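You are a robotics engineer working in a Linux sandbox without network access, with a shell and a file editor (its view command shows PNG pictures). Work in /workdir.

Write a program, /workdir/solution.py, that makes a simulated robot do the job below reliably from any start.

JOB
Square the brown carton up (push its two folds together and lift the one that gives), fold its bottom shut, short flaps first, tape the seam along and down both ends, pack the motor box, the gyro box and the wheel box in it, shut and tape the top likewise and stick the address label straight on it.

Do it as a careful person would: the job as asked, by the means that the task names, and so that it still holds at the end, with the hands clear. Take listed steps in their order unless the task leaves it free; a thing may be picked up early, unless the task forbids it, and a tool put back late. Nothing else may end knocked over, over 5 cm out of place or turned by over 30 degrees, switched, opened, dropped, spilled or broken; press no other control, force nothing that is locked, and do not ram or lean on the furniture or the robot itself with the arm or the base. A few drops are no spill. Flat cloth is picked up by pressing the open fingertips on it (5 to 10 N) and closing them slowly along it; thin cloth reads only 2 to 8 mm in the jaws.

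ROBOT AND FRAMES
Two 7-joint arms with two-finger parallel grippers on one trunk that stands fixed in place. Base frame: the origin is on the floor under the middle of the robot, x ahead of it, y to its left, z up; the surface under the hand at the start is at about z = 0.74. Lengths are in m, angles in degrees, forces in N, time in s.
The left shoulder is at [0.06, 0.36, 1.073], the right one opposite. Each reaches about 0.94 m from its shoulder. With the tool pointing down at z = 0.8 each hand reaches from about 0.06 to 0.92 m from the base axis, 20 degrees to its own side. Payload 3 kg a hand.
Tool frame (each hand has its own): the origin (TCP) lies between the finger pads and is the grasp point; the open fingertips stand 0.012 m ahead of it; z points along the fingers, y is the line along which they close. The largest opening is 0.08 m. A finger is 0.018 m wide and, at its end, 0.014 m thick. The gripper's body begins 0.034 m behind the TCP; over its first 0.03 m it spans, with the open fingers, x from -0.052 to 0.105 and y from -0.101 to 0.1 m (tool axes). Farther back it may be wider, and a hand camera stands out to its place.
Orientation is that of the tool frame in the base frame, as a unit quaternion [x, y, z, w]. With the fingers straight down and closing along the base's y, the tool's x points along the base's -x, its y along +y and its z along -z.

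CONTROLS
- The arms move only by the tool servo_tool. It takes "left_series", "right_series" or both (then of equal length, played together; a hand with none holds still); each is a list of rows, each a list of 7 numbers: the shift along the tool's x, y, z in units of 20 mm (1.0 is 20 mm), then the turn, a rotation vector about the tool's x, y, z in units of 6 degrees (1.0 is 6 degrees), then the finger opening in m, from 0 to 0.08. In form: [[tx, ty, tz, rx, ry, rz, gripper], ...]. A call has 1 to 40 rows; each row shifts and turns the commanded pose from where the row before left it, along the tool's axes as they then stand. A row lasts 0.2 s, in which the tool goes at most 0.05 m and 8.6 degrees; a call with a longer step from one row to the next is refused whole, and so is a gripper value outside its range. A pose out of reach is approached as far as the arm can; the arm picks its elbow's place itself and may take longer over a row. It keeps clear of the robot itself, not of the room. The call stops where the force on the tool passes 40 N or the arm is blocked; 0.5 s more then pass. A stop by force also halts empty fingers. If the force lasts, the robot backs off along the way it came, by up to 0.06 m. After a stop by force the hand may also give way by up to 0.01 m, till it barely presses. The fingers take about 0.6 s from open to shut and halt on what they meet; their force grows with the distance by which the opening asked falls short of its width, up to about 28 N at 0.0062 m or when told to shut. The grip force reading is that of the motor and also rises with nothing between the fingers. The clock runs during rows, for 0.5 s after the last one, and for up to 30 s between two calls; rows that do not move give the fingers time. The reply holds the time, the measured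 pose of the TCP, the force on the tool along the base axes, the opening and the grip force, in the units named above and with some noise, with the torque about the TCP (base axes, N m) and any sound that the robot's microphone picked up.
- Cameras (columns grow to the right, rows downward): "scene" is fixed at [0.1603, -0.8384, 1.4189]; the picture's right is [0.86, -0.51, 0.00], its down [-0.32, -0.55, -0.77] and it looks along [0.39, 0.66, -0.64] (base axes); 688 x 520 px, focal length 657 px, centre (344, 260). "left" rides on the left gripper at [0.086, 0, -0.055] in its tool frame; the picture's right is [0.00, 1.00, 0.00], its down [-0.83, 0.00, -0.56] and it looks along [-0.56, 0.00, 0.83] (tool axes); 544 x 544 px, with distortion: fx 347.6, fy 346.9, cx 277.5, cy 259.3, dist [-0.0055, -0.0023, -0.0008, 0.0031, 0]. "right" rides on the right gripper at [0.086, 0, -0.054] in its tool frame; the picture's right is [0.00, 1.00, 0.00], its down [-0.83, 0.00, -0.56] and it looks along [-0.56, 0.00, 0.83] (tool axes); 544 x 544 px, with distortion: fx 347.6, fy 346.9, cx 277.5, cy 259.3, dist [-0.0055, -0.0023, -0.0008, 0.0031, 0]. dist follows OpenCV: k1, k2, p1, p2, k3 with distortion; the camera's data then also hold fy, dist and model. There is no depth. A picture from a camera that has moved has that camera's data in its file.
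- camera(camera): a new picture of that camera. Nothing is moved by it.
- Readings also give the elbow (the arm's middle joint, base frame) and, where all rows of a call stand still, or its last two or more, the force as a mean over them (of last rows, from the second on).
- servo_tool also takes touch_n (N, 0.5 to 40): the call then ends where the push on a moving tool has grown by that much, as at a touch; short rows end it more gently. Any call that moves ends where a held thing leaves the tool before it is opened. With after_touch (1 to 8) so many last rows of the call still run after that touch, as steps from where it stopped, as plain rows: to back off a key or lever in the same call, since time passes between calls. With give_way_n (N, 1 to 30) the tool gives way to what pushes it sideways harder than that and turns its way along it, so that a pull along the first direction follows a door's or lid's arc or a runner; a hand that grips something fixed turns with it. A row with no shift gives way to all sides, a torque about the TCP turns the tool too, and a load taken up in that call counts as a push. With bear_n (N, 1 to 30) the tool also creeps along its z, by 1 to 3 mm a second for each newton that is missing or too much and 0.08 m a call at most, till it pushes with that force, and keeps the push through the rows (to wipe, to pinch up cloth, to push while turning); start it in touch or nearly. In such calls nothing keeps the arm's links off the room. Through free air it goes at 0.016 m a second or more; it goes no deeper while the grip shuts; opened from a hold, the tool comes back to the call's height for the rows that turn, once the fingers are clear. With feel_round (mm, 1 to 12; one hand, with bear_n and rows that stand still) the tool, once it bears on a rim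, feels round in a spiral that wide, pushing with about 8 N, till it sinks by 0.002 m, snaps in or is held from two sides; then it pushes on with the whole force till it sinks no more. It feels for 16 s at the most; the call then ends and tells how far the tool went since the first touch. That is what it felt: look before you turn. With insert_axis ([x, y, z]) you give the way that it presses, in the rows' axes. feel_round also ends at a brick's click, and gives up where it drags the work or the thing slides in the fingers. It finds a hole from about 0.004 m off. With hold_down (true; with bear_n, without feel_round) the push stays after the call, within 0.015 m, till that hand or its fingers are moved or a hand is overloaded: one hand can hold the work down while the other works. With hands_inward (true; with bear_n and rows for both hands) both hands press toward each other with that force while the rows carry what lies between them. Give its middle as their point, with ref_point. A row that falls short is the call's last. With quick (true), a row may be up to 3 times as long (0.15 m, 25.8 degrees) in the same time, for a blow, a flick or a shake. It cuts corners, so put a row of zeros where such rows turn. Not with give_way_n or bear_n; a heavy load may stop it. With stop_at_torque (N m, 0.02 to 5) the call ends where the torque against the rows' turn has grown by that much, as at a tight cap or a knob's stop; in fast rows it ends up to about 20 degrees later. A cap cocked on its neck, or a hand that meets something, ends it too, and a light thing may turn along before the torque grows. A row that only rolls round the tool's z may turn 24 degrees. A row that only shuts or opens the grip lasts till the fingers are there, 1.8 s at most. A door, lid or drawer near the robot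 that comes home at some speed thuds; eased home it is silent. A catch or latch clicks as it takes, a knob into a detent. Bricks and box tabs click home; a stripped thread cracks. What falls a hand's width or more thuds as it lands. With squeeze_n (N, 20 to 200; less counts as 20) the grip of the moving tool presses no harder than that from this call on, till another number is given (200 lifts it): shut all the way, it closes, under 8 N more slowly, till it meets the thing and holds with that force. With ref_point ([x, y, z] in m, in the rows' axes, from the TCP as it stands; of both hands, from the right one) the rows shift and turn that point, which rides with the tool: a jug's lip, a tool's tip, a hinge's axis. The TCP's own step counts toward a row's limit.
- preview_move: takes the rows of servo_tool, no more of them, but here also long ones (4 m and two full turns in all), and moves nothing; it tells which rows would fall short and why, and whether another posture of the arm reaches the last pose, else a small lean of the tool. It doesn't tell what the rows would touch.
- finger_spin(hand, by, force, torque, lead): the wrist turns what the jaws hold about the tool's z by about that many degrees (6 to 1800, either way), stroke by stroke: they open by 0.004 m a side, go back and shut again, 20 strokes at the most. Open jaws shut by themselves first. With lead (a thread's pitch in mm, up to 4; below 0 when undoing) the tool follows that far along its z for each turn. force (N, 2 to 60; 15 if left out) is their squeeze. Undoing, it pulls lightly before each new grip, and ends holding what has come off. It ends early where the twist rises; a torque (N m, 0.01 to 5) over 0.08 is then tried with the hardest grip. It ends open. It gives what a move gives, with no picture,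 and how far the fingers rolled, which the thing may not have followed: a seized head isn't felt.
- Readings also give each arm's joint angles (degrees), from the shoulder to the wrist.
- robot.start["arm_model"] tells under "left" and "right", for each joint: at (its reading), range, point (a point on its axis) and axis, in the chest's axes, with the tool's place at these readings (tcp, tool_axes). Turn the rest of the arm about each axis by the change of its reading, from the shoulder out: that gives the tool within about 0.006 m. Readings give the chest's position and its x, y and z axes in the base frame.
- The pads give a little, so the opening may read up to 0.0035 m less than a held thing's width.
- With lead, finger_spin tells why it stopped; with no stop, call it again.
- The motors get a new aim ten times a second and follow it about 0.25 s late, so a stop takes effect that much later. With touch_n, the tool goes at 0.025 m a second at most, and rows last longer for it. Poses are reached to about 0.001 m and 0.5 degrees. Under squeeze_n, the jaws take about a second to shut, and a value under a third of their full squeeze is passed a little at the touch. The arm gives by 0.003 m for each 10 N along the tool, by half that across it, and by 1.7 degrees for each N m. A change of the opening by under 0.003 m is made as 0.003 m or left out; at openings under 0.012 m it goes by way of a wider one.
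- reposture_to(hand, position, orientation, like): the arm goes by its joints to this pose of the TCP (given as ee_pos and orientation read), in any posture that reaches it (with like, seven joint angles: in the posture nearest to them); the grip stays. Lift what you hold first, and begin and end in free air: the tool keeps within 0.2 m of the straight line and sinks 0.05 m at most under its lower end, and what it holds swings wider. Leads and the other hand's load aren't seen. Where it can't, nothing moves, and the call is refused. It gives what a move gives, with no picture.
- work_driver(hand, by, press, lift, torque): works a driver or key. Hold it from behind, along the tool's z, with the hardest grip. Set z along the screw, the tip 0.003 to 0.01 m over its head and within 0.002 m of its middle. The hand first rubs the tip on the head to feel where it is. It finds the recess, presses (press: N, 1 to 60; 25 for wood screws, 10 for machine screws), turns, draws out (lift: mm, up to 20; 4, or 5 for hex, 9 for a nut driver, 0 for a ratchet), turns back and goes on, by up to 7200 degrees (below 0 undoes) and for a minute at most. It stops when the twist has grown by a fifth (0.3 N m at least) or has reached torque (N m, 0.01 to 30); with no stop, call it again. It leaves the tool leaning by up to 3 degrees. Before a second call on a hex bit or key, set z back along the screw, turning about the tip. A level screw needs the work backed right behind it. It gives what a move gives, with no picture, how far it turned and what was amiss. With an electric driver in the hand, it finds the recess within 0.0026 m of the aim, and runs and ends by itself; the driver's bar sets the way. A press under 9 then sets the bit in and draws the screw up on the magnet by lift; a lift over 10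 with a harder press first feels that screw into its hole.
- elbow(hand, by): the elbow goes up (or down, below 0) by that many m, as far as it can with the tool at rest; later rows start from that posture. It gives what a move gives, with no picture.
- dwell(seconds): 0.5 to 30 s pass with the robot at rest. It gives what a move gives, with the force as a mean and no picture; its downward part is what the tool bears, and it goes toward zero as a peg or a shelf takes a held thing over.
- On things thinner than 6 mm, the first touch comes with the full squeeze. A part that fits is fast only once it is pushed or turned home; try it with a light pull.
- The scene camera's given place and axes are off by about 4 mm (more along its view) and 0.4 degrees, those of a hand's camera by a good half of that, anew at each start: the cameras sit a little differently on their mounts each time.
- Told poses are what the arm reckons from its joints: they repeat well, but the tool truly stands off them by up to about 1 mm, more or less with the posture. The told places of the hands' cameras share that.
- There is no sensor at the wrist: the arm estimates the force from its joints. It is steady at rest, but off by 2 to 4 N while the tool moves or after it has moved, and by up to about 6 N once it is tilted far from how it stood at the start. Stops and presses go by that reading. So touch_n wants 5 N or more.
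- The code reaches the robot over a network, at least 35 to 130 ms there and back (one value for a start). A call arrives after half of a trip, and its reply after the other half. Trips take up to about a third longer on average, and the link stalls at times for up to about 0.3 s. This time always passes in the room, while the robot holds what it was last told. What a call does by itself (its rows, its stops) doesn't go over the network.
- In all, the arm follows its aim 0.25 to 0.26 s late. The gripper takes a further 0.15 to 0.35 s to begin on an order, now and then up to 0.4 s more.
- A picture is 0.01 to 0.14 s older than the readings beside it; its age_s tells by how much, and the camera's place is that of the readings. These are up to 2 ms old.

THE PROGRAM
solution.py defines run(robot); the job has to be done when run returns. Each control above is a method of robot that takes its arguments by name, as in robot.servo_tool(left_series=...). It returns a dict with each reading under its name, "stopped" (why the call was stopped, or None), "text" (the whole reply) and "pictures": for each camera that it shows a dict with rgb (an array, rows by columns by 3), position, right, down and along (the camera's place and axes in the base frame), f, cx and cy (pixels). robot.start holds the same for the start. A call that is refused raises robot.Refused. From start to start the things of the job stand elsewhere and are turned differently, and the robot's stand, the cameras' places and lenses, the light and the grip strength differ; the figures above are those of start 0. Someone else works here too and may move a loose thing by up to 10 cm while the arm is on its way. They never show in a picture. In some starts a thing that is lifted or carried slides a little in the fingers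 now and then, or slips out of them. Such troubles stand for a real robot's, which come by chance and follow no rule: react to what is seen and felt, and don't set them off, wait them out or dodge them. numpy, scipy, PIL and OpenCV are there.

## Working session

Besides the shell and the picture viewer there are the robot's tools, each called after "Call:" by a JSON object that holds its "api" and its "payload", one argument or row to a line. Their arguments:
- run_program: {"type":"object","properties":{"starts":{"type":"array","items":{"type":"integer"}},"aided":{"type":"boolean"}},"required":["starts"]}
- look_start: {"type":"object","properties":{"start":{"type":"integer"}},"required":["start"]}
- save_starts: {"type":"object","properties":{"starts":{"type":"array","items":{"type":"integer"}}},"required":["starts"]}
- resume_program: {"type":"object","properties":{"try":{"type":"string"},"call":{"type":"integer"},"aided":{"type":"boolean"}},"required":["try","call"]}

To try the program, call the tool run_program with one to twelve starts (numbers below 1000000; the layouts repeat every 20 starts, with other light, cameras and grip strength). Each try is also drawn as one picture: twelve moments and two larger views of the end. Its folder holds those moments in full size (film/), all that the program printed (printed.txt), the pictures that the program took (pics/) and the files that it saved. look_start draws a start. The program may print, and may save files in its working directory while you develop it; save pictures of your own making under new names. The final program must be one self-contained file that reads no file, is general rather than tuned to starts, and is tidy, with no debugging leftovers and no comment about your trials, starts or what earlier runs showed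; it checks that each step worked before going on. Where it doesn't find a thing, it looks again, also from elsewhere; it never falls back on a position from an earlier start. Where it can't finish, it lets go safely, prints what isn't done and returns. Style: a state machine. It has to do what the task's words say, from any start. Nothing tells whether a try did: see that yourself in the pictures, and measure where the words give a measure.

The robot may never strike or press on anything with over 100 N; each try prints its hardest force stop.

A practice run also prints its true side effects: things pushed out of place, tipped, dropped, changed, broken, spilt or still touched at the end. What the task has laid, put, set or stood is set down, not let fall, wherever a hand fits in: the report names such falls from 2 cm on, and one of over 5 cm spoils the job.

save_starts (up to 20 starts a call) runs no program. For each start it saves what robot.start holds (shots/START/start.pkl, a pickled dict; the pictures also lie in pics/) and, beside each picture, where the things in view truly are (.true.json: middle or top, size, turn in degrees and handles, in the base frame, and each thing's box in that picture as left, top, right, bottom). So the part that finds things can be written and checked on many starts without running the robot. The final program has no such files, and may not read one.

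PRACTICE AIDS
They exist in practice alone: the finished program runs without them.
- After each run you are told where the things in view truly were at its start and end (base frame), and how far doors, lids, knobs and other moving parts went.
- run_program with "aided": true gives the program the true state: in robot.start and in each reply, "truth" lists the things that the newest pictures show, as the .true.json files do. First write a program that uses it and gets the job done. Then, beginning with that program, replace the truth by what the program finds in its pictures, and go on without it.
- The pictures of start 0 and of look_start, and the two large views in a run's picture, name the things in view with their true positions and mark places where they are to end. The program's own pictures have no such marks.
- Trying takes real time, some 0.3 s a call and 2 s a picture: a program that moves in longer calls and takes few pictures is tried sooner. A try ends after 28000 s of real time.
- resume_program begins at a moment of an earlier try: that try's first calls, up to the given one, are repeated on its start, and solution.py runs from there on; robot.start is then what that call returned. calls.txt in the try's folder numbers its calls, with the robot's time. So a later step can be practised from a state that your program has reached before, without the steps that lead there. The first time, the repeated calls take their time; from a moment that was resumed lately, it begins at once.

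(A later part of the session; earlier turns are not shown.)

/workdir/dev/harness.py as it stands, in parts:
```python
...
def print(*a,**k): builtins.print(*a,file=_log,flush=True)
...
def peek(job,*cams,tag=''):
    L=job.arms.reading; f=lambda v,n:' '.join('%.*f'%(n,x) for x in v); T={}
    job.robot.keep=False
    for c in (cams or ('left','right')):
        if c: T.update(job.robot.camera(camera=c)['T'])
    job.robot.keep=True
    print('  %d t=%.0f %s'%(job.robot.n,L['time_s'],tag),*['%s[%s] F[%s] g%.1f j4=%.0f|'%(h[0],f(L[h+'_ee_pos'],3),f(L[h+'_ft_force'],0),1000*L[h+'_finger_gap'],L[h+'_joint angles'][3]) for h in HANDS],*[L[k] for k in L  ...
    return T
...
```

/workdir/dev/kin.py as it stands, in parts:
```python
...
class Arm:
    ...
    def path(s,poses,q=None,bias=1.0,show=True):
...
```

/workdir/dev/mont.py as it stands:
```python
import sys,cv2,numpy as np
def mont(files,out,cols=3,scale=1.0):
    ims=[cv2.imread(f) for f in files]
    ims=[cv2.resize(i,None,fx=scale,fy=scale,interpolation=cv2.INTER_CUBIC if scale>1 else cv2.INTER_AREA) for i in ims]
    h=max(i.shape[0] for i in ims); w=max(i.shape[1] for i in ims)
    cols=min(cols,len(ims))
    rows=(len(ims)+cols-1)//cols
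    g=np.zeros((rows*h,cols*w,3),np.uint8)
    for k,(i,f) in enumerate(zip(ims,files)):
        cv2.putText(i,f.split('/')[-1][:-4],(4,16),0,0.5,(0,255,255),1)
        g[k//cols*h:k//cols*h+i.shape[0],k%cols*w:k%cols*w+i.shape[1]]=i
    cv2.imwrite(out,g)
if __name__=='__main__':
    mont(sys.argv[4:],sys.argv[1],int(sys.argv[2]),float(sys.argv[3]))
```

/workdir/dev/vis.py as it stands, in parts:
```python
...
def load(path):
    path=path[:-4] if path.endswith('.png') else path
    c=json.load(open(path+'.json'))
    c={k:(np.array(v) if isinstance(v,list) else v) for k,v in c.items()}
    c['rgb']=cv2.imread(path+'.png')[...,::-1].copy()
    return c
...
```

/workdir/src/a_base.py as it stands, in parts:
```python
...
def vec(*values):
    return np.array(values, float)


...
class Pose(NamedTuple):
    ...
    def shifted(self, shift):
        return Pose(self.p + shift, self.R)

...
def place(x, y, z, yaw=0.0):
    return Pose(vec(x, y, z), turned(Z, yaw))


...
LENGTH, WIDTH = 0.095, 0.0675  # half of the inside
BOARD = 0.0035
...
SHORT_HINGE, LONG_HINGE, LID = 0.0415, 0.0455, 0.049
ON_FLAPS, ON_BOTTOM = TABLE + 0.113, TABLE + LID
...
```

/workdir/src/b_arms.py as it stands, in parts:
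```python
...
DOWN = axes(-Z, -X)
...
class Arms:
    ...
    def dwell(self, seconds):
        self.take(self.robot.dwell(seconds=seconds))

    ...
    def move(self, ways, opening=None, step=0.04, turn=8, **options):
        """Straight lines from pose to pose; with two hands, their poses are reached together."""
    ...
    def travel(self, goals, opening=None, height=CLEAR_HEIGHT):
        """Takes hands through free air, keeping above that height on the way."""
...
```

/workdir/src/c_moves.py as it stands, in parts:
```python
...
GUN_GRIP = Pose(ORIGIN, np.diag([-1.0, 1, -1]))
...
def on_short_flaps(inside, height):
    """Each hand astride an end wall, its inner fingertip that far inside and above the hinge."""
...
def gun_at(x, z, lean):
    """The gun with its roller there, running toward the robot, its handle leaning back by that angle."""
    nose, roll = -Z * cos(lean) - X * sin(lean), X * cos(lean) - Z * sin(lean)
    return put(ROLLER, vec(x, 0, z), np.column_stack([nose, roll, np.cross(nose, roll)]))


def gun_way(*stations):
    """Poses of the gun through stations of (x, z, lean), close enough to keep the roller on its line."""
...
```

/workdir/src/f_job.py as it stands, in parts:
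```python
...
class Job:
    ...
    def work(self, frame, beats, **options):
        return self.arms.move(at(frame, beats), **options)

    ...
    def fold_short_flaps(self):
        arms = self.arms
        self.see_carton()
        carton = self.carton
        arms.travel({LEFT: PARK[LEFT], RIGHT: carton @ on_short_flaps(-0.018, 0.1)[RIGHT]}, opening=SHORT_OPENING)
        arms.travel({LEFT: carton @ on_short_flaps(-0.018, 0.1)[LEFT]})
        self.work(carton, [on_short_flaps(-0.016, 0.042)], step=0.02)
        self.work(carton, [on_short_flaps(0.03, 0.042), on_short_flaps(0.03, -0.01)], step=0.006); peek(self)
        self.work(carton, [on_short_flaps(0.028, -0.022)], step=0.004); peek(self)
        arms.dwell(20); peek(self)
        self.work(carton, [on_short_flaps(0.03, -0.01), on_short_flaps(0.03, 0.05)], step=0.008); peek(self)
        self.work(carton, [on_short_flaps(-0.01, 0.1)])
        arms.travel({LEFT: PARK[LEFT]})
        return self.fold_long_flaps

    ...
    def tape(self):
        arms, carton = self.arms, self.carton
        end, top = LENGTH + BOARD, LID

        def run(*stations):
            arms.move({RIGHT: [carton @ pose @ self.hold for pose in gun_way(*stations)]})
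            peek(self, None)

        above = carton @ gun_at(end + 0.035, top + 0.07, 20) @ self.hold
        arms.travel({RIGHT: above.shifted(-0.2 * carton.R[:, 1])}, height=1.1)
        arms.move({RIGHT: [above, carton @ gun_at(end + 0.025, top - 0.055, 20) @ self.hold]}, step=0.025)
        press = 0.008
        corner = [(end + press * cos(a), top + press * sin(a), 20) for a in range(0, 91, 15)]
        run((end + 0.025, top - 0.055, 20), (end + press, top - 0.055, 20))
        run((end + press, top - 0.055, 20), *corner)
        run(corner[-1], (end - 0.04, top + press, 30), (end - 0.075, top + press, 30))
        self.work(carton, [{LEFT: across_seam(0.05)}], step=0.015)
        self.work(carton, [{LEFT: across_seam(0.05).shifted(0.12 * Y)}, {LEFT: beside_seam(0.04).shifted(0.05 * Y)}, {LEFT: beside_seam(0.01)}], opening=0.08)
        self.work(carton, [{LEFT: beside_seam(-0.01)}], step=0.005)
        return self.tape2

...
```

```bash
cd /workdir; cat dev/build.sh dev/harness.py dev/truth.py dev/last.sh dev/x1.py; cat dev/vis.py
```

```text
#!/bin/bash
cd /workdir; echo "$@" > dev/stop
cat src/a_base.py src/b_arms.py src/c_moves.py src/f_job.py dev/harness.py dev/truth.py > solution.py; python3 -m py_compile solution.py

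# ================= dev harness
import pickle, glob, builtins, sys, os, traceback, time as _time
np.set_printoptions(suppress=True,linewidth=200,precision=4)
_log=open('log.txt','w')
def print(*a,**k): builtins.print(*a,file=_log,flush=True)
class Spy:
    def __init__(s,r): s.r=r; s.start=r.start; s.n=0; s.state=''; s.T={}
    def __getattr__(s,k):
        f=getattr(s.r,k)
        if not callable(f) or k=='preview_move': return f
        def g(*a,**kw):
            s.n+=1; r=f(*a,**kw)
            if k=='camera':
                T={t['name'].replace('brown carton','C').strip():t for t in r.get('truth',[]) if 'centre' in t}
                r['T']=T; pic=r['pictures'][kw['camera']]
                if T and getattr(s,'keep',True):
                    os.makedirs('data',exist_ok=True)
                    pickle.dump(dict(T=T,state=s.state,cam=kw['camera'],pic={k:v for k,v in pic.items() if k!='rgb'},png=cv2.imencode('.png',pic['rgb'])[1]),open('data/%03d_%s_%s.pkl'%(s.n,s.state,kw['camera']),'wb'))
            else:
                extra=[l for l in r['text'].split('\n') if ('out of reach' in l or 'itself' in l)]
                if r['stopped'] and 'changed by' not in r['stopped']: print('   STOP',s.n,r['stopped'][:300])
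                if extra: print('   NOTE',s.n,str(extra)[:300])
            return r
        return g
def tline(T):
    s=''
    for n,t in sorted(T.items()):
        if n.startswith('C ') and 'now' in t and abs(t['now'])>1.6 and n not in('C back wall',) and not(n=='C right wall' and 'C left wall' in T): s+=' %s=%g'%(''.join(w[0] for w in n.split()[1:]),t['now'])
    if 'C' in T: s+=' | C %s yaw %s tilt %s'%(T['C']['centre'],T['C']['yaw'],T['C']['tilt'])
    return s
def peek(job,*cams,tag=''):
    L=job.arms.reading; f=lambda v,n:' '.join('%.*f'%(n,x) for x in v); T={}
    job.robot.keep=False
    for c in (cams or ('left','right')):
        if c: T.update(job.robot.camera(camera=c)['T'])
    job.robot.keep=True
    print('  %d t=%.0f %s'%(job.robot.n,L['time_s'],tag),*['%s[%s] F[%s] g%.1f j4=%.0f|'%(h[0],f(L[h+'_ee_pos'],3),f(L[h+'_ft_force'],0),1000*L[h+'_finger_gap'],L[h+'_joint angles'][3]) for h in HANDS],*[L[k] for k in L if 'heard' in k],tline(T))
    return T
def plain(o):
    if isinstance(o,Pose): return ('__pose__',o.p,o.R)
    if isinstance(o,dict): return {k:plain(v) for k,v in o.items()}
    if type(o) in(list,tuple): return type(o)(plain(v) for v in o)
    if type(o).__name__ in('Room',): return ('__obj__',type(o).__name__,plain(o.__dict__))
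    return o
def unplain(o):
    if type(o) is tuple and len(o)==3 and isinstance(o[0],str):
        if o[0]=='__pose__': return Pose(o[1],o[2])
        if o[0]=='__obj__': x=object.__new__(globals()[o[1]]); x.__dict__.update(unplain(o[2])); return x
    if isinstance(o,dict): return {k:unplain(v) for k,v in o.items()}
    if type(o) in(list,tuple): return type(o)(unplain(v) for v in o)
    return o
def mark(job,name):
    job.arms.dwell(0.5); L=job.arms.reading
    pickle.dump(dict(t=L['time_s'],p=np.r_[L['left_ee_pos'],L['right_ee_pos']],state=name,n=job.robot.n,
        job=plain({k:v for k,v in job.__dict__.items() if k not in('robot','arms') and not callable(v) or isinstance(v,Pose)}),arms=plain(dict(aim=job.arms.aim,opening=job.arms.opening))),open('ck_%03d_%s.pkl'%(job.robot.n,name),'wb'))
    print('==',name,'call',job.robot.n,'t=%.0f'%L['time_s']); job.robot.state=name
def resume(job):
    st=job.robot.start
    if st['time_s']==0: return None
    key=np.r_[st['left_ee_pos'],st['right_ee_pos']]
    for f in sorted(glob.glob('/workdir/runs/*/ck_*_*.pkl'),reverse=True):
        c=pickle.load(open(f,'rb'))
        if 'job' in c and abs(c['t']-st['time_s'])<0.35 and np.abs(c['p']-key).max()<0.0015:
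            job.__dict__.update(unplain(c['job'])); job.arms.__dict__.update(unplain(c['arms'])); job.robot.n=c['n']; print('resumed',f); job.robot.state=c['state']
            return getattr(job,c['state'])
    raise RuntimeError('no checkpoint')

class View:
    def __init__(s,reply,cam): s.T=reply['T']
def merged(views):
    T={}
    for v in views: T.update(v.T)
    print('   truth',tline(T)); return T
def find_flat(views):
    T=merged(views)['C']; return place(*T['centre'][:2],TABLE,T['yaw'])@place(0.066,0,0)
def find_gun(views):
    T=merged(views)['red tape gun']; print('   gun',T['centre'],T['yaw'],T['tilt']); return place(*T['centre'][:2],GUN_HEIGHT,T['yaw'])@place(-0.0523,-0.0173,0)
def middle(T):
    for a,b in(('C','C back wall'),('C left wall','C right wall')):
        if a in T and b in T: return (vec(*T[a]['centre'])+vec(*T[b]['centre']))/2
def find_tube(views,guess):
    T=merged(views); return place(*middle(T)[:2],TABLE+0.071,T['C']['yaw']),180-T['C back wall']['now']
def find_carton(views,guess):
    T=merged(views); c=middle(T); w=T['C'] if 'C' in T else T['C back wall']
    yaw=T['C']['yaw'] if 'C' in T else heading(vec(*T['C left wall']['centre'])-vec(*T['C right wall']['centre']))
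    P=place(*c[:2],guess.p[2],guess.yaw+wrap(yaw-guess.yaw,180)); flaps=dict(left=0,right=0,near=0,far=0)
    for n,t in T.items():
        if n.endswith('flap'):
            q=P.inverse()(t['centre'])
            if ('bottom' in n)==(guess.p[2]>0.82): flaps[('left' if q[1]>0 else 'right') if n.split()[1] in('front','back') else ('far' if q[0]>0 else 'near')]=t['now']
    return P,flaps
def run(robot):
    job=Job(Spy(robot)); state=resume(job); first=state is not None; state=state or job.survey
    stop=open('/workdir/dev/stop').read().split()
    while state:
        if not first: mark(job,state.__name__)
        if state.__name__ in stop and not first: break
        first=False
        try: state=state()
        except Exception as e:
            print(traceback.format_exc()[-900:]); peek(job,'scene','left','right'); break
#!/bin/bash
# usage: last.sh cols scale pattern range
D=$(ls -d /workdir/runs/* | tail -1)
cut -c1-260 $D/log.txt
[ -n "$1" ] && python3 /workdir/dev/mont.py /workdir/tmp/m.png $1 $2 $(ls $D/pics/*$3.png | grep -v /000_ | sed -n "${4:-1,99}p")
def xp(self):
    arms=self.arms
    self.see_carton(); carton=self.carton
    self.reach(carton,in_long_flaps(16,0.05),opening=0.06)
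    self.work(carton,[in_long_flaps(16)],step=0.01); peek(self,tag='in')
    self.work(carton,[in_long_flaps(a) for a in span(16,-45,5)]); peek(self,tag='45')
    self.work(carton,[in_long_flaps(a) for a in span(-45,-85,5)]); peek(self,tag='85')
    arms.dwell(5)
    self.work(carton,[in_long_flaps(a) for a in span(-85,-15,8)]+[in_long_flaps(-15,0.06)]); peek(self,tag='rest')
    self.see_carton(); carton=self.carton
    arms.travel({RIGHT:PARK[RIGHT]})
    arms.travel({LEFT:carton@Pose(vec(0.027,0,0.1),DOWN)},opening=0.05)
    for z in (0.06,0.04,0.03,0.02,0.015,0.01,0.005):
        self.work(carton,[{LEFT:Pose(vec(0.027,0,z),DOWN)}],step=0.005); peek(self,'left','right',tag='z%g'%z)
        if arms.force(LEFT)[2]>22: break
    self.robot.camera(camera='scene')
    self.work(carton,[{LEFT:Pose(vec(0.027,0,0.16),DOWN)}],step=0.02)
    self.see_carton(); carton=self.carton
    first = min(self.flaps["left"], self.flaps["right"]) - 14
    self.reach(carton, on_long_flaps(first, 0.07), opening=0.06)
    self.work(carton, [on_long_flaps(first)], step=0.02); last=first
    for a in (0,30,60):
        self.work(carton, [on_long_flaps(angle) for angle in span(last, a, 5)]); peek(self,tag='fold %d'%a); arms.dwell(4)
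        self.work(carton, [on_long_flaps(angle) for angle in span(a, a/2-25, 8)]); last=a/2-25; peek(self,tag='rest')
Job.fold_short_flaps=xp
import json,cv2,numpy as np
def load(path):
    path=path[:-4] if path.endswith('.png') else path
    c=json.load(open(path+'.json'))
    c={k:(np.array(v) if isinstance(v,list) else v) for k,v in c.items()}
    c['rgb']=cv2.imread(path+'.png')[...,::-1].copy()
    return c
def KD(c):
    return np.array([[c['f'],0,c['cx']],[0,c.get('fy',c['f']),c['cy']],[0,0,1.]]), np.array(c.get('dist',np.zeros(5)),float)
def axes(c): return np.array([c['right'],c['down'],c['along']],float)
def project(c,P):
    P=np.asarray(P,float); q=(P.reshape(-1,3)-c['position'])@axes(c).T
    K,D=KD(c); x=q[:,0]/q[:,2]; y=q[:,1]/q[:,2]; r2=np.minimum(x*x+y*y,4); k=1+D[0]*r2+D[1]*r2*r2+D[4]*r2**3
    xd=x*k+2*D[2]*x*y+D[3]*(r2+2*x*x); yd=y*k+D[2]*(r2+2*y*y)+2*D[3]*x*y
    return np.stack([K[0,0]*xd+K[0,2],K[1,1]*yd+K[1,2]],-1).reshape(P.shape[:-1]+(2,))
def ray(c,uv):
    K,D=KD(c); n=cv2.undistortPoints(np.asarray(uv,float).reshape(-1,1,2),K,D).reshape(-1,2)
    d=np.c_[n,np.ones(len(n))]@axes(c); return d/np.linalg.norm(d,axis=1,keepdims=True)
def onz(c,uv,z):
    d=ray(c,uv); return c['position']+d*((z-c['position'][2])/d[:,2:])
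def tri(obs):
    A=np.zeros((3,3)); b=np.zeros(3)
    for c,uv in obs:
        d=ray(c,uv)[0]; M=np.eye(3)-np.outer(d,d); A+=M; b+=M@c['position']
    return np.linalg.solve(A,b)
def ortho(c,o,ex,ey,nx,ny,res):
    u,v=np.meshgrid(np.arange(nx),np.arange(ny))
    P=np.asarray(o)+u[...,None]*res*np.asarray(ex)+v[...,None]*res*np.asarray(ey)
    uv=project(c,P).astype(np.float32)
    return cv2.remap(c['rgb'],uv[...,0],uv[...,1],cv2.INTER_CUBIC)
def grid(im,res,o2,step=0.02,sx=1,sy=-1):
    im=im.copy(); h,w=im.shape[:2]
    for k in range(-100,100):
        x=k*step; u=int(round((x-o2[0])/res*sx))
        if 0<=u<w: cv2.line(im,(u,0),(u,h),(0,200,255),1); cv2.putText(im,'%.2f'%x,(u+1,10),0,0.35,(255,255,0),1)
        v=int(round((x-o2[1])/res*sy))
        if 0<=v<h: cv2.line(im,(0,v),(w,v),(0,200,255),1); cv2.putText(im,'%.2f'%x,(0,v-1),0,0.35,(255,255,0),1)
    return im
def save(n,im): cv2.imwrite(n,im[...,::-1])
```

```bash
cd /workdir; python3 - <<'E'
import re
p='src/f_job.py'; s=open(p).read()
s=s.replace("""        self.work(carton, [on_short_flaps(0.028, -0.022)], step=0.004); peek(self)
        arms.dwell(20); peek(self)
""","""        self.work(carton, [on_short_flaps(0.026, -0.022)], step=0.004); peek(self)
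        self.work(carton, [on_short_flaps(0.02, -0.03)], step=0.004); peek(self)
        self.work(carton, [on_short_flaps(0.017, -0.035)], step=0.004); peek(self)
        arms.dwell(6); peek(self)
""").replace("[on_short_flaps(0.03, -0.01), on_short_flaps(0.03, 0.05)]","[on_short_flaps(0.026, -0.022), on_short_flaps(0.03, -0.01), on_short_flaps(0.03, 0.05)]")
open(p,'w').write(s)
E
dev/build.sh take_gun
```

```text
(no output)
```

Call:
{"api": "resume_program", "payload": {
  "try": "025_start6",
  "call": 43,
  "aided": true
}}

```text
start 6: the program ran to its end; ended at 154 s after 47 calls; force stops 0; side effects: none; picture: runs/027_start6/film.png
truly, at the start (base frame, m): brown carton middle [0.498, -0.112, 0.742], turned -95.0 degrees; motor box middle [0.377, 0.095, 0.758], turned -157.0 degrees; brown carton inside top [0.46, -0.108, 0.811], turned -95.0 degrees; gyro box middle [0.496, 0.084, 0.753], turned 31.0 degrees; wheel box middle [0.512, 0.195, 0.755], turned -133.0 degrees; address label middle [0.63, 0.109, 0.815], turned -59.0 degrees; label feeder middle [0.663, 0.128, 0.777], turned -59.0 degrees; brown carton back wall middle [0.486, -0.246, 0.75], turned to 178.0 degrees (shut 90.0, open 0.0); brown carton right wall middle [0.483, -0.274, 0.744], turned to 2.0 degrees (shut 90.0, open 0.0); brown carton back bottom flap middle [0.407, -0.238, 0.75], turned to 0.0 degrees (shut 90.0, open 0.0); brown carton right bottom flap middle [0.408, -0.266, 0.744], turned to -0.0 degrees (shut 90.0, open 0.0); brown carton back top flap middle [0.564, -0.253, 0.75], turned to 0.0 degrees (shut 90.0, open 0.0); brown carton right top flap middle [0.558, -0.28, 0.744], turned to -0.0 degrees (shut 90.0, open 0.0); brown carton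 front bottom flap middle [0.42, -0.104, 0.742], turned to 0.0 degrees (shut 90.0, open 0.0); brown carton left wall middle [0.501, -0.084, 0.748], turned to 2.0 degrees (shut 90.0, open 0.0); brown carton front top flap middle [0.577, -0.119, 0.742], turned to 0.0 degrees (shut 90.0, open 0.0)
truly, at the end (base frame, m): brown carton middle [0.513, -0.101, 0.853], turned -164.0 degrees; motor box middle [0.377, 0.095, 0.758], turned -157.0 degrees; brown carton inside top [0.532, -0.167, 0.892], turned -164.0 degrees; wheel box middle [0.512, 0.195, 0.755], turned -133.0 degrees; address label middle [0.63, 0.109, 0.815], turned -59.0 degrees; brown carton back bottom flap middle [0.54, -0.209, 0.919], turned to 51.5 degrees (shut 90.0, open 0.0); brown carton front bottom flap middle [0.52, -0.127, 0.919], turned to 51.4 degrees (shut 90.0, open 0.0); brown carton left bottom flap middle [0.59, -0.15, 0.895], turned to 88.0 degrees (shut 90.0, open 0.0); brown carton right bottom flap middle [0.47, -0.186, 0.889], turned to 97.6 degrees (shut 90.0, open 0.0); brown carton back wall middle [0.547, -0.235, 0.853], turned to 91.7 degrees (shut 90.0, open 0.0); brown carton right wall middle [0.437, -0.195, 0.853], turned to 88.3 degrees (shut 90.0, open 0.0); brown carton left wall middle [0.623, -0.141, 0.853], turned to 88.3 degrees (shut 90.0, open 0.0); brown carton front top flap middle [0.513, -0.101, 0.774], turned to 1.0 degrees (shut 90.0, open 0.0); brown carton back top flap middle [0.547, -0.235, 0.774], turned to 0.4 degrees (shut 90.0, open 0.0); brown carton right top flap middle [0.437, -0.195, 0.778], turned to -0.0 degrees (shut 90.0, open 0.0); brown carton left top flap middle [0.623, -0.141, 0.778], turned to -0.0 degrees (shut 90.0, open 0.0)
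truly, parts that move: brown carton back wall turns from 90 (shut) to 0 (open) degrees: 178 at the start, 90.8 to 178 on the way, 91.7 at the end; brown carton right wall turns from 90 (shut) to 0 (open) degrees: 2 at the start, 2 to 89.2 on the way, 88.3 at the end; brown carton back bottom flap turns from 90 (shut) to 0 (open) degrees: 0 at the start, -0.2 to 90.4 on the way, 51.5 at the end; brown carton right bottom flap turns from 90 (shut) to 0 (open) degrees: -0 at the start, -0 to 162.5 on the way, 97.6 at the end; brown carton back top flap turns from 90 (shut) to 0 (open) degrees: 0 at the start, 0 to 1.1 on the way, 0.4 at the end; brown carton right top flap turns from 90 (shut) to 0 (open) degrees: -0 at the start, -0 to -0 on the way, -0 at the end; brown carton front bottom flap turns from 90 (shut) to 0 (open) degrees: 0 at the start, 0 to 90.4 on the way, 51.4 at the end; brown carton left wall turns from 90 (shut) to 0 (open) degrees: 2 at the start, 2 to 89.2 on the way, 88.3 at the end
```

```bash
cd /workdir; dev/last.sh
```

```text
resumed /workdir/runs/025_start6/ck_043_fold_short_flaps.pkl
   truth  lw=86.6 | C [0.51, -0.102, 0.853] yaw -166.0 tilt 90
  52 t=110  l[0.433 -0.193 0.891] F[4 1 6] g55.8 j4=103| r[0.614 -0.147 0.890] F[0 0 4] g55.0 j4=99|  lbf=101.1 lw=88.3 rbf=106.8 | C [0.518, -0.099, 0.853] yaw -164.0 tilt 90
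  55 t=111  l[0.428 -0.194 0.879] F[3 -0 6] g55.4 j4=103| r[0.618 -0.146 0.878] F[-3 -1 3] g55.0 j4=98|  lbf=117 lw=88.3 rbf=137.9 | C [0.518, -0.099, 0.853] yaw -164.0 tilt 90
  58 t=112  l[0.423 -0.195 0.870] F[6 0 4] g55.4 j4=103| r[0.623 -0.145 0.869] F[-4 -1 3] g55.0 j4=97|  lbf=130.2 lw=88.4 rbf=158.9 | C [0.517, -0.099, 0.853] yaw -164.0 tilt 90
  61 t=114  l[0.420 -0.195 0.866] F[7 2 6] g55.8 j4=104| r[0.627 -0.144 0.865] F[-3 -2 3] g55.0 j4=96|  lbf=140.3 lw=88.8 rbf=162.5 | C [0.516, -0.099, 0.854] yaw -165.0 tilt 90
  64 t=120  l[0.420 -0.195 0.866] F[7 2 5] g55.8 j4=104| r[0.627 -0.144 0.865] F[-2 -2 2] g55.0 j4=96|  lbf=140.8 lw=88.8 rbf=162.5 | C [0.516, -0.099, 0.854] yaw -165.0 tilt 90
  67 t=123  l[0.430 -0.192 0.947] F[2 0 -0] g55.0 j4=103| r[0.614 -0.148 0.949] F[-1 -1 -0] g55.0 j4=98|  lbf=83.8 lw=88.5 rbf=97.7 | C [0.511, -0.1, 0.853] yaw -164.0 tilt 90
== fold_long_flaps call 70 t=129
   truth  lbf=83.8 lw=88.5 rbf=97.7 | C [0.511, -0.1, 0.853] yaw -164.0 tilt 90
  78 t=140  l[0.489 -0.105 0.952] F[-5 7 2] g60.1 j4=122| r[0.566 -0.229 0.954] F[3 -7 -0] g59.7 j4=128|  bbf=17 fbf=15.7 lbf=84.2 lw=88.3 rbf=97.7 | C [0.512, -0.1, 0.853] yaw -164.0 tilt 90
  81 t=142  l[0.493 -0.120 0.946] F[-4 6 3] g60.1 j4=120| r[0.562 -0.215 0.947] F[3 -6 3] g60.1 j4=129|  bbf=36.9 fbf=34.2 lw=89.1 rbf=97.7 | C [0.512, -0.101, 0.853] yaw -164.0 tilt 90
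  84 t=143  l[0.497 -0.132 0.934] F[-3 6 3] g60.1 j4=117| r[0.559 -0.203 0.935] F[-1 -6 4] g59.7 j4=130|  bbf=56.3 fbf=55.1 lw=88.5 rbf=97.6 | C [0.513, -0.101, 0.853] yaw -164.0 tilt 90
  87 t=145  l[0.500 -0.140 0.914] F[-2 6 10] g60.1 j4=116| r[0.557 -0.195 0.914] F[-2 -4 13] g59.7 j4=130|  bbf=90.4 fbf=90.4 lw=88.4 rbf=97.6 | C [0.513, -0.101, 0.853] yaw -164.0 tilt 90
== take_gun call 90 t=154
```

```bash
cd /workdir; sed -i 's/on_short_flaps(0.017, -0.035)/on_short_flaps(0.012, -0.035)/' src/f_job.py; dev/build.sh
```

```text
(no output)
```

Call:
{"api": "resume_program", "payload": {
  "try": "027_start6",
  "call": 90,
  "aided": true
}}

```text
start 6: the program ran to its end; ended at 177 s after 14 calls; force stops 0; side effects: parcel back bottom is still touched; parcel front bottom is still touched; parcel gun is still touched; picture: runs/028_start6/film.png
truly, at the start (base frame, m): brown carton middle [0.498, -0.112, 0.742], turned -95.0 degrees; motor box middle [0.377, 0.095, 0.758], turned -157.0 degrees; brown carton inside top [0.46, -0.108, 0.811], turned -95.0 degrees; gyro box middle [0.496, 0.084, 0.753], turned 31.0 degrees; wheel box middle [0.512, 0.195, 0.755], turned -133.0 degrees; address label middle [0.63, 0.109, 0.815], turned -59.0 degrees; label feeder middle [0.663, 0.128, 0.777], turned -59.0 degrees; brown carton back wall middle [0.486, -0.246, 0.75], turned to 178.0 degrees (shut 90.0, open 0.0); brown carton right wall middle [0.483, -0.274, 0.744], turned to 2.0 degrees (shut 90.0, open 0.0); brown carton back bottom flap middle [0.407, -0.238, 0.75], turned to 0.0 degrees (shut 90.0, open 0.0); brown carton right bottom flap middle [0.408, -0.266, 0.744], turned to -0.0 degrees (shut 90.0, open 0.0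); brown carton back top flap middle [0.564, -0.253, 0.75], turned to 0.0 degrees (shut 90.0, open 0.0); brown carton right top flap middle [0.558, -0.28, 0.744], turned to -0.0 degrees (shut 90.0, open 0.0); brown carton front bottom flap middle [0.42, -0.104, 0.742], turned to 0.0 degrees (shut 90.0, open 0.0); brown carton left wall middle [0.501, -0.084, 0.748], turned to 2.0 degrees (shut 90.0, open 0.0); brown carton front top flap middle [0.577, -0.119, 0.742], turned to 0.0 degrees (shut 90.0, open 0.0)
truly, at the end (base frame, m): brown carton middle [0.513, -0.101, 0.853], turned -164.0 degrees; motor box middle [0.377, 0.095, 0.758], turned -157.0 degrees; brown carton inside top [0.532, -0.167, 0.892], turned -164.0 degrees; gyro box middle [0.496, 0.084, 0.753], turned 31.0 degrees; address label middle [0.63, 0.109, 0.815], turned -59.0 degrees; brown carton right bottom flap middle [0.47, -0.186, 0.889], turned to 97.6 degrees (shut 90.0, open 0.0); brown carton right wall middle [0.437, -0.195, 0.853], turned to 88.2 degrees (shut 90.0, open 0.0); brown carton back bottom flap middle [0.538, -0.202, 0.899], turned to 87.1 degrees (shut 90.0, open 0.0); brown carton front bottom flap middle [0.522, -0.134, 0.899], turned to 87.4 degrees (shut 90.0, open 0.0); red tape gun middle [0.786, -0.321, 1.084], turned -123.0 degrees; brown carton back wall middle [0.547, -0.235, 0.853], turned to 91.8 degrees (shut 90.0, open 0.0); brown carton left bottom flap middle [0.59, -0.15, 0.894], turned to 89.5 degrees (shut 90.0, open 0.0); brown carton right top flap middle [0.437, -0.195, 0.778], turned to -0.0 degrees (shut 90.0, open 0.0); brown carton back top flap middle [0.547, -0.235, 0.774], turned to 0.6 degrees (shut 90.0, open 0.0); brown carton left wall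 middle [0.623, -0.141, 0.853], turned to 88.2 degrees (shut 90.0, open 0.0); brown carton left top flap middle [0.623, -0.141, 0.778], turned to -0.0 degrees (shut 90.0, open 0.0)
truly, parts that move: brown carton back wall turns from 90 (shut) to 0 (open) degrees: 178 at the start, 90.8 to 178 on the way, 91.8 at the end; brown carton right wall turns from 90 (shut) to 0 (open) degrees: 2 at the start, 2 to 89.2 on the way, 88.2 at the end; brown carton back bottom flap turns from 90 (shut) to 0 (open) degrees: 0 at the start, -0.2 to 90.4 on the way, 87.1 at the end; brown carton right bottom flap turns from 90 (shut) to 0 (open) degrees: -0 at the start, -0 to 162.5 on the way, 97.6 at the end; brown carton back top flap turns from 90 (shut) to 0 (open) degrees: 0 at the start, 0 to 1.1 on the way, 0.6 at the end; brown carton right top flap turns from 90 (shut) to 0 (open) degrees: -0 at the start, -0 to -0 on the way, -0 at the end; brown carton front bottom flap turns from 90 (shut) to 0 (open) degrees: 0 at the start, 0 to 90.4 on the way, 87.4 at the end; brown carton left wall turns from 90 (shut) to 0 (open) degrees: 2 at the start, 2 to 89.2 on the way, 88.2 at the end
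```

```bash
cd /workdir; dev/last.sh
```

```text
resumed /workdir/runs/027_start6/ck_090_take_gun.pkl
   truth  bbf=51.5 fbf=51.4 lbf=88 lw=88.3 rbf=97.6 | C [0.513, -0.101, 0.853] yaw -164.0 tilt 90
   truth  bbf=51.5 fbf=51.4 lbf=88 lw=88.3 rbf=97.6 | C [0.513, -0.101, 0.853] yaw -164.0 tilt 90
   gun [0.59, -0.449, 0.769] -9.0 0
== tape call 100 t=172
   NOTE 101 ['right hand out of reach, approached as far as the arm can: row 22 (row 22: the arm is stretched; short by 0.015 m and 6.0 degrees)']
Traceback (most recent call last):
  File "solution.py", line 686, in run
    try: state=state()
               ~~~~~^^
  File "solution.py", line 545, in tape
    arms.travel({RIGHT: above.shifted(-0.2 * carton.R[:, 1])}, height=1.1)
    ~~~~~~~~~~~^^^^^^^^^^^^^^^^^^^^^^^^^^^^^^^^^^^^^^^^^^^^^^^^^^^^^^^^^^^
  File "solution.py", line 254, in travel
    self.move(ways, opening=opening, step=0.048, turn=8.4)
    ~~~~~~~~~^^^^^^^^^^^^^^^^^^^^^^^^^^^^^^^^^^^^^^^^^^^^^
  File "solution.py", line 224, in move
    return self.play(paths, **options)
           ~~~~~~~~~^^^^^^^^^^^^^^^^^^
  File "solution.py", line 208, in play
    raise Trouble("a pose was out of reach")
<run_path>.Trouble: a pose was out of reach

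  104 t=177  l[0.467 -0.186 0.913] F[0 -0 6] g49.9 j4=96| r[0.777 -0.316 1.139] F[-3 -1 -7] g21.8 j4=25|  bbf=87.1 fbf=87.4 lbf=89.5 lw=88.2 rbf=97.6 | C [0.513, -0.101, 0.853] yaw -164.0 tilt 90
```

```bash
cd /workdir; cat dev/kin.py; python3 - <<'E'
import pickle,numpy as np
s=pickle.load(open('shots/0/start.pkl','rb'))
print(s.keys())
import pprint; pprint.pprint(s['arm_model']['right'],width=200)
E
```

```text
import pickle,numpy as np,math
from scipy.spatial.transform import Rotation as Rot
np.set_printoptions(suppress=True,precision=3,linewidth=200)
_M=pickle.load(open('/workdir/shots/0/start.pkl','rb'))['arm_model']
CH=np.array([0,0,1.073])
def V(*a): return np.array(a,float)
def unit(v): v=np.asarray(v,float); return v/np.linalg.norm(v)
def rod(a,t):
    K=np.array([[0,-a[2],a[1]],[a[2],0,-a[0]],[-a[1],a[0],0]]); return np.eye(3)+math.sin(t)*K+(1-math.cos(t))*K@K
def rot(a,d): return rod(unit(a),math.radians(d))
def frame(z, x=None, y=None):
    z=unit(z)
    if x is not None:
        x=np.asarray(x,float); x=unit(x-z*(x@z)); y=np.cross(z,x)
    else:
        y=np.asarray(y,float); y=unit(y-z*(y@z)); x=np.cross(y,z)
    return np.column_stack([x,y,z])
X,Y,Z=np.eye(3); DOWN=frame(-Z,x=-X)
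class Arm:
    def __init__(s,h):
        m=_M[h]; s.at=np.array(m['at']); s.lim=np.array(m['range']); s.P=np.array(m['point'])+CH; s.A=np.array([unit(a) for a in m['axis']])
        s.tcp=np.array(m['tcp'])+CH; s.R=Rot.from_matrix(np.array(m['tool_axes']).T).as_matrix(); s.h=h
        s.home=V(10,0,0,130,0,55,10)
    def fk(s,q):
        R=np.eye(3); t=np.zeros(3); P=[];A=[]
        for i in range(7):
            P.append(R@s.P[i]+t); A.append(R@s.A[i])
            r=rod(s.A[i],math.radians(q[i]-s.at[i])); t=R@(s.P[i]-r@s.P[i])+t; R=R@r
        return R@s.tcp+t,R@s.R,np.array(P),np.array(A)
    def ik(s,p,R,q,n=60,bias=0.0):
        q=np.array(q,float)
        for it in range(n):
            pp,RR,P,A=s.fk(q); e=np.r_[p-pp,0.2*Rot.from_matrix(R@RR.T).as_rotvec()]
            if np.linalg.norm(e)<2e-4 and (bias==0 or it>25): return q,True
            J=np.vstack([np.cross(A,pp-P).T,0.2*A.T]); Ji=J.T@np.linalg.inv(J@J.T+1e-4*np.eye(6))
            dq=np.degrees(Ji@e)
            if bias:
                mid=s.lim.mean(1); half=(s.lim[:,1]-s.lim[:,0])/2; u=(q-mid)/half
                dq+=(np.eye(7)-Ji@J)@(-bias*(u**5*60+ (q-s.home)/half*np.array([1,.3,2,.3,.3,.3,0])*3)) *(it<22)
            dq*=min(1,15/max(1e-9,abs(dq).max())); q=np.clip(q+dq,s.lim[:,0]+1,s.lim[:,1]-1)
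        return q,np.linalg.norm(e)<1e-3
    def margin(s,q): return np.minimum(q-s.lim[:,0],s.lim[:,1]-q).min()
    def path(s,poses,q=None,bias=1.0,show=True):
        q=s.home if q is None else q; out=[]; p0,R0=s.fk(q)[:2]
        for p,R in poses:
            w=Rot.from_matrix(R0.T@R).as_rotvec(); n=int(max(np.linalg.norm(p-p0)/0.04,np.degrees(np.linalg.norm(w))/10))+1; good=True
            for k in range(1,n+1):
                q,ok=s.ik(p0+(p-p0)*k/n,R0@Rot.from_rotvec(w*k/n).as_matrix(),q,bias=bias); good&=ok
            p0,R0=p,R; out.append((q,ok))
            if show:
                P=s.fk(q)[2]; print(s.h[0],'ok ' if good else ('end' if ok else 'BAD'),np.round(q).astype(int),'m%3d'%s.margin(q),'elb',P[3].round(2),'wr',P[4].round(2))
        return out
    def capsules(s,q):
        p,R,P,A=s.fk(q)
        return [(P[0],P[2],0.065),(P[2],P[3],0.065),(P[3],P[4],0.065),(P[4],P[6]-R[:,2]*0.107,0.06),(P[6]-R[:,2]*0.14,P[6]-R[:,2]*0.03,0.05)]
L=Arm('left'); Rr=Arm('right')
dict_keys(['stopped', 'text', 'time_s', 'left_ee_pos', 'left_orientation', 'left_ft_force', 'left_ft_torque', 'left_finger_gap', 'left_finger_force', 'left_joint angles', 'left_elbow', 'right_ee_pos', 'right_orientation', 'right_ft_force', 'right_ft_torque', 'right_finger_gap', 'right_finger_force', 'right_joint angles', 'right_elbow', 'chest position', 'chest axes', 'pictures', 'arm_model'])
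{'at': [-2.18, -22.88, 0.49, 147.35, 0.28, 55.5, -1.97],
 'axis': [[0.0, 0.0, 1.0], [0.0381, 0.9993, 0.0], [-0.3886, 0.0148, 0.9213], [0.0303, 0.9995, -0.0033], [0.824, -0.0268, -0.5659], [0.033, 0.9995, 0.0007], [0.0006, 0.0007, -1.0]],
 'point': [[0.06, -0.36, 0.0], [0.06, -0.36, 0.0], [-0.0628, -0.3553, 0.2911], [0.0132, -0.3575, 0.3232], [0.3763, -0.369, 0.1739], [0.3763, -0.369, 0.1739], [0.4643, -0.3719, 0.067]],
 'range': [[-164.0, 164.0], [-99.0, 99.0], [-164.0, 164.0], [6.0, 174.0], [-164.0, 164.0], [-33.0, 179.0], [-209.0, 119.0]],
 'slides': [False, False, False, False, False, False, False],
 'tcp': [0.4644, -0.3718, -0.033],
 'tool_axes': [[-1.0, -0.0014, -0.0006], [-0.0014, 1.0, 0.0007], [0.0006, 0.0007, -1.0]]}
```

```bash
cd /workdir; cat > dev/dry.py <<'E'
import sys; sys.path.insert(0,'/workdir/dev')
import kin, numpy as np
src=''.join(open('/workdir/src/'+f).read() for f in ('a_base.py','b_arms.py','c_moves.py'))
exec(src)
ARM={LEFT:kin.L,RIGHT:kin.Rr}
def check(hand,poses,q=None,show=1):
    a=ARM[hand]; out=a.path([(P.p,P.R) for P in poses],q=q,show=False)
    Q=np.array([o[0] for o in out]); ok=[o[1] for o in out]
    if show: print(hand[0],'ok' if all(ok) else 'BAD%s'%[i for i,o in enumerate(ok) if not o][:6],'min',Q.min(0).round().astype(int),'max',Q.max(0).round().astype(int))
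    return Q,ok
E
cat > tmp/t1.py <<'E'
exec(open('/workdir/dev/dry.py').read())
end,top,press=LENGTH+BOARD,LID,0.008
for z in (ON_FLAPS,ON_BOTTOM):
  for c in [(0.50,-0.17,14),(0.53,-0.17,16),(0.55,-0.17,14),(0.52,-0.10,22),(0.52,-0.25,7)]:
    C=place(c[0],c[1],z,c[2]); print(c,round(z,3))
    pre=[Pose(vec(.55,-.45,1.0),DOWN),(C@gun_at(end-0.02,top+0.07,0)@GUN_GRIP).shifted(-0.2*C.R[:,1])]
    for nm,st in [('far',[(end+0.03,top+0.06,10),(end+0.025,top-0.055,20),(end+press,top-0.055,20),(end,top+press,20)]),('top',[(end,top+press,20),(end-0.075,top+press,30),(-end+0.03,top+press,-20),(-end,top+press,-45)]),('near',[(-end,top+press,-45),(-end-press,top,-50),(-end-press,top-0.06,-50),(-end-press,top-0.06,-25),(-end-0.04,top-0.06,-25)])]:
        if nm=='far': q=check(RIGHT,pre)[0][-1]
        print('  ',nm,end=' '); q=check(RIGHT,[C@p@GUN_GRIP for p in gun_way(*st)[::3]],q)[0][-1]
E
python3 tmp/t1.py
```

```text
(0.5, -0.17, 14) 0.853
r ok min [-19  -3  -8  88  -1  50 -10] max [ -3  29   1 134  74 119  59]
   far r ok min [-4 31  6 83 79 96 71] max [-3 44  8 90 81 98 74]
   top r ok min [-16 -24  -7  91  64  98 -11] max [  0  35   6 166  81 108  78]
   near r ok min [-26 -24  -2 159  61 103 -30] max [-10  -9   7 169  67 110   3]
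(0.53, -0.17, 16) 0.853
r ok min [-20  -3  -8  75  -1  50 -10] max [ -3  37   4 134  74 119  64]
   far r ok min [-4 38  6 71 78 98 74] max [-2 51  9 79 80 99 78]
   top r ok min [-10 -17  -8  81  63 100 -11] max [  0  41   6 159  80 107  81]
   near r ok min [-14 -17  -7 152  59 103 -29] max [ -6  -3  -3 162  66 108   3]
(0.55, -0.17, 14) 0.853
r ok min [-21  -3  -8  73  -1  50 -10] max [ -3  39   5 134  75 118  65]
   far r ok min [-5 41  7 65 79 97 76] max [-2 55  9 74 80 98 80]
   top r ok min [ -7 -15  -8  76  66  98 -11] max [ -2  44   7 158  81 105  83]
   near r ok min [-11 -15  -7 151  63 101 -28] max [ -4  -2  -5 161  69 105   4]
(0.52, -0.1, 22) 0.853
r ok min [-13  -3  -8  73  -1  50 -10] max [ -3  39   6 134  75 117  66]
   far r ok min [ 3 42  8 65 78 97 77] max [ 6 55 10 73 79 97 80]
   top r ok min [ -1 -15  -5  75  67  98 -11] max [  6  44   8 158  80 105  83]
   near r ok min [ -5 -15  -4 151  64 101 -28] max [  1  -2  -2 161  69 105   4]
(0.52, -0.25, 7) 0.853
r ok min [-28  -3  -8  84  -1  50 -10] max [ -3  31   0 134  73 121  60]
   far r ok min [-12  31   4  82  79  99  71] max [-10  45   6  89  81 101  74]
   top r ok min [-24 -22 -11  90  59 101 -12] max [ -8  35   3 164  80 110  78]
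   near r ok min [-32 -22  -7 157  56 104 -30] max [-17  -8   1 167  63 111   2]
(0.5, -0.17, 14) 0.789
r ok min [-19  -3  -8  89  -1  50 -10] max [ -3  33   0 134  71 117  53]
   far r ok min [-4 36  7 81 78 95 65] max [-3 51  8 90 79 97 69]
   top r ok min [-11 -11  -6  90  63  97 -22] max [ -2  40   6 165  79 102  73]
   near r ok min [-14 -10  -9 157  60  96 -41] max [ -3   4  -3 167  67 101  -7]
(0.53, -0.17, 16) 0.789
r ok min [-19  -3  -8  77  -1  50 -10] max [ -3  41   3 134  71 118  58]
   far r ok min [-4 42  6 68 77 98 69] max [-1 58  8 79 78 99 73]
   top r ok min [ -7  -5  -8  80  62  99 -22] max [ -1  47   6 159  79 103  76]
   near r ok min [ -8  -4 -10 150  59  98 -39] max [ -3   8  -7 161  65 102  -6]
(0.55, -0.17, 14) 0.789
r ok min [-20  -3  -8  75  -1  50 -10] max [ -3  43   4 134  72 116  59]
   far r ok min [-4 45  7 62 78 97 71] max [-2 61  9 75 78 97 76]
   top r ok min [ -6  -4  -7  75  65  97 -21] max [ -2  50   7 157  79 102  78]
   near r ok min [ -7  -3  -9 149  63  98 -38] max [ -3   9  -7 159  68 101  -5]
(0.52, -0.1, 22) 0.789
r ok min [-12  -3  -8  75  -1  50 -10] max [ -3  43   5 134  72 116  60]
   far r ok min [ 3 46  8 62 77 96 71] max [ 6 62 10 74 78 97 76]
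   top r ok min [  0  -4  -5  75  66  97 -21] max [  6  50   8 157  79 102  79]
   near r ok min [ -1  -3  -6 149  64  97 -38] max [  3   9  -4 159  69 101  -4]
(0.52, -0.25, 7) 0.789
r ok min [-27  -3  -8  86  -1  50 -10] max [ -3  35   0 134  70 119  54]
   far r ok min [-12  36   5  80  77  98  65] max [-11  51   6  89  79 100  69]
   top r ok min [-18  -9 -10  90  58  99 -23] max [ -9  41   4 163  79 104  73]
   near r ok min [-21  -9 -14 155  55  98 -41] max [-10   5  -8 165  63 103  -7]
```

```bash
cd /workdir; python3 - <<'E'
p='src/f_job.py'; s=open(p).read()
s=s.replace("""        above = carton @ gun_at(end + 0.035, top + 0.07, 20) @ self.hold
        arms.travel({RIGHT: above.shifted(-0.2 * carton.R[:, 1])}, height=1.1)
        arms.move({RIGHT: [above, carton @ gun_at(end + 0.025, top - 0.055, 20) @ self.hold]}, step=0.025)
""","""        arms.travel({RIGHT: (carton @ gun_at(end - 0.02, top + 0.07, 0) @ self.hold).shifted(-0.18 * carton.R[:, 1])}, height=1.1)
        arms.move({RIGHT: [carton @ gun_at(*s) @ self.hold for s in ((end + 0.03, top + 0.06, 10), (end + 0.025, top - 0.055, 20))]}, step=0.025)
""")
open(p,'w').write(s)
E
dev/build.sh
```

```text
(no output)
```

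Call:
{"api": "resume_program", "payload": {
  "try": "028_start6",
  "call": 100,
  "aided": true
}}

```text
start 6: the program ran to its end; ended at 227 s after 27 calls; force stops 0; side effects: none; picture: runs/029_start6/film.png
truly, at the start (base frame, m): brown carton middle [0.498, -0.112, 0.742], turned -95.0 degrees; motor box middle [0.377, 0.095, 0.758], turned -157.0 degrees; brown carton inside top [0.46, -0.108, 0.811], turned -95.0 degrees; gyro box middle [0.496, 0.084, 0.753], turned 31.0 degrees; wheel box middle [0.512, 0.195, 0.755], turned -133.0 degrees; address label middle [0.63, 0.109, 0.815], turned -59.0 degrees; label feeder middle [0.663, 0.128, 0.777], turned -59.0 degrees; brown carton back wall middle [0.486, -0.246, 0.75], turned to 178.0 degrees (shut 90.0, open 0.0); brown carton right wall middle [0.483, -0.274, 0.744], turned to 2.0 degrees (shut 90.0, open 0.0); brown carton back bottom flap middle [0.407, -0.238, 0.75], turned to 0.0 degrees (shut 90.0, open 0.0); brown carton right bottom flap middle [0.408, -0.266, 0.744], turned to -0.0 degrees (shut 90.0, open 0.0); brown carton back top flap middle [0.564, -0.253, 0.75], turned to 0.0 degrees (shut 90.0, open 0.0); brown carton right top flap middle [0.558, -0.28, 0.744], turned to -0.0 degrees (shut 90.0, open 0.0); brown carton front bottom flap middle [0.42, -0.104, 0.742], turned to 0.0 degrees (shut 90.0, open 0.0); brown carton left wall middle [0.501, -0.084, 0.748], turned to 2.0 degrees (shut 90.0, open 0.0); brown carton front top flap middle [0.577, -0.119, 0.742], turned to 0.0 degrees (shut 90.0, open 0.0)
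truly, at the end (base frame, m): brown carton middle [0.512, -0.101, 0.853], turned -164.0 degrees; motor box middle [0.377, 0.095, 0.758], turned -157.0 degrees; brown carton inside top [0.531, -0.167, 0.892], turned -164.0 degrees; gyro box middle [0.496, 0.084, 0.753], turned 31.0 degrees; wheel box middle [0.512, 0.195, 0.755], turned -133.0 degrees; address label middle [0.63, 0.109, 0.815], turned -59.0 degrees; brown carton front bottom flap middle [0.522, -0.134, 0.898], turned to 89.4 degrees (shut 90.0, open 0.0); brown carton right bottom flap middle [0.47, -0.187, 0.889], turned to 97.6 degrees (shut 90.0, open 0.0); brown carton back bottom flap middle [0.537, -0.202, 0.898], turned to 89.3 degrees (shut 90.0, open 0.0); brown carton right wall middle [0.437, -0.195, 0.853], turned to 88.2 degrees (shut 90.0, open 0.0); brown carton left bottom flap middle [0.589, -0.149, 0.894], turned to 89.6 degrees (shut 90.0, open 0.0); brown carton back wall middle [0.547, -0.235, 0.853], turned to 91.8 degrees (shut 90.0, open 0.0); brown carton left wall middle [0.622, -0.141, 0.853], turned to 88.2 degrees (shut 90.0, open 0.0); brown carton right top flap middle [0.437, -0.195, 0.778], turned to -0.0 degrees (shut 90.0, open 0.0); brown carton front top flap middle [0.512, -0.101, 0.774], turned to 0.5 degrees (shut 90.0, open 0.0); brown carton back top flap middle [0.547, -0.234, 0.774], turned to 1.2 degrees (shut 90.0, open 0.0)
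truly, parts that move: brown carton back wall turns from 90 (shut) to 0 (open) degrees: 178 at the start, 91.7 to 178 on the way, 91.8 at the end; brown carton right wall turns from 90 (shut) to 0 (open) degrees: 2 at the start, 2 to 88.3 on the way, 88.2 at the end; brown carton back bottom flap turns from 90 (shut) to 0 (open) degrees: 0 at the start, 0 to 89.4 on the way, 89.3 at the end; brown carton right bottom flap turns from 90 (shut) to 0 (open) degrees: -0 at the start, -0 to 97.6 on the way, 97.6 at the end; brown carton back top flap turns from 90 (shut) to 0 (open) degrees: 0 at the start, 0 to 1.2 on the way, 1.2 at the end; brown carton right top flap turns from 90 (shut) to 0 (open) degrees: -0 at the start, -0 to -0 on the way, -0 at the end; brown carton front bottom flap turns from 90 (shut) to 0 (open) degrees: 0 at the start, 0 to 89.4 on the way, 89.4 at the end; brown carton left wall turns from 90 (shut) to 0 (open) degrees: 2 at the start, 2 to 88.3 on the way, 88.2 at the end
```

```bash
cd /workdir; dev/last.sh
```

```text
resumed /workdir/runs/028_start6/ck_100_tape.pkl
  103 t=182  l[0.466 -0.186 0.913] F[-1 -1 7] g49.9 j4=96| r[0.725 -0.113 1.020] F[3 0 -6] g21.8 j4=76| 
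  104 t=185  l[0.467 -0.186 0.912] F[-0 -1 4] g49.9 j4=96| r[0.717 -0.115 1.083] F[-0 -1 -4] g21.8 j4=79| rip 
  105 t=188  l[0.467 -0.186 0.912] F[-0 -1 3] g49.9 j4=96| r[0.671 -0.129 1.063] F[-0 -1 -4] g21.8 j4=93| snap, rip 
== tape2 call 109 t=196
  110 t=202  l[0.505 -0.116 0.914] F[0 3 11] g80.0 j4=123| r[0.323 -0.228 1.071] F[-1 -2 -5] g21.8 j4=160| rip, rip, rip 
  111 t=204  l[0.505 -0.116 0.914] F[0 2 11] g80.0 j4=123| r[0.303 -0.234 1.052] F[-2 -1 -6] g21.8 j4=163| 
  112 t=205  l[0.505 -0.116 0.914] F[0 3 11] g80.0 j4=123| r[0.303 -0.234 1.033] F[-4 -2 -5] g21.8 j4=163| rip 
  113 t=206  l[0.505 -0.116 0.914] F[0 2 11] g80.0 j4=123| r[0.303 -0.234 1.013] F[-5 -3 -6] g21.8 j4=162| 
  114 t=207  l[0.505 -0.116 0.914] F[0 2 11] g80.0 j4=123| r[0.303 -0.234 0.993] F[-4 -2 -6] g21.8 j4=162| 
  115 t=208  l[0.505 -0.116 0.914] F[0 2 11] g80.0 j4=123| r[0.316 -0.230 1.004] F[-6 -3 -7] g21.8 j4=160| 
  116 t=210  l[0.505 -0.116 0.914] F[0 3 11] g80.0 j4=123| r[0.285 -0.239 1.003] F[-2 -1 -6] g21.8 j4=165| 
== put_gun_back call 119 t=213
   truth  bbf=89.3 fbf=89.4 lbf=89.6 lw=88.2 rbf=97.6 | C [0.512, -0.101, 0.853] yaw -164.0 tilt 90
```

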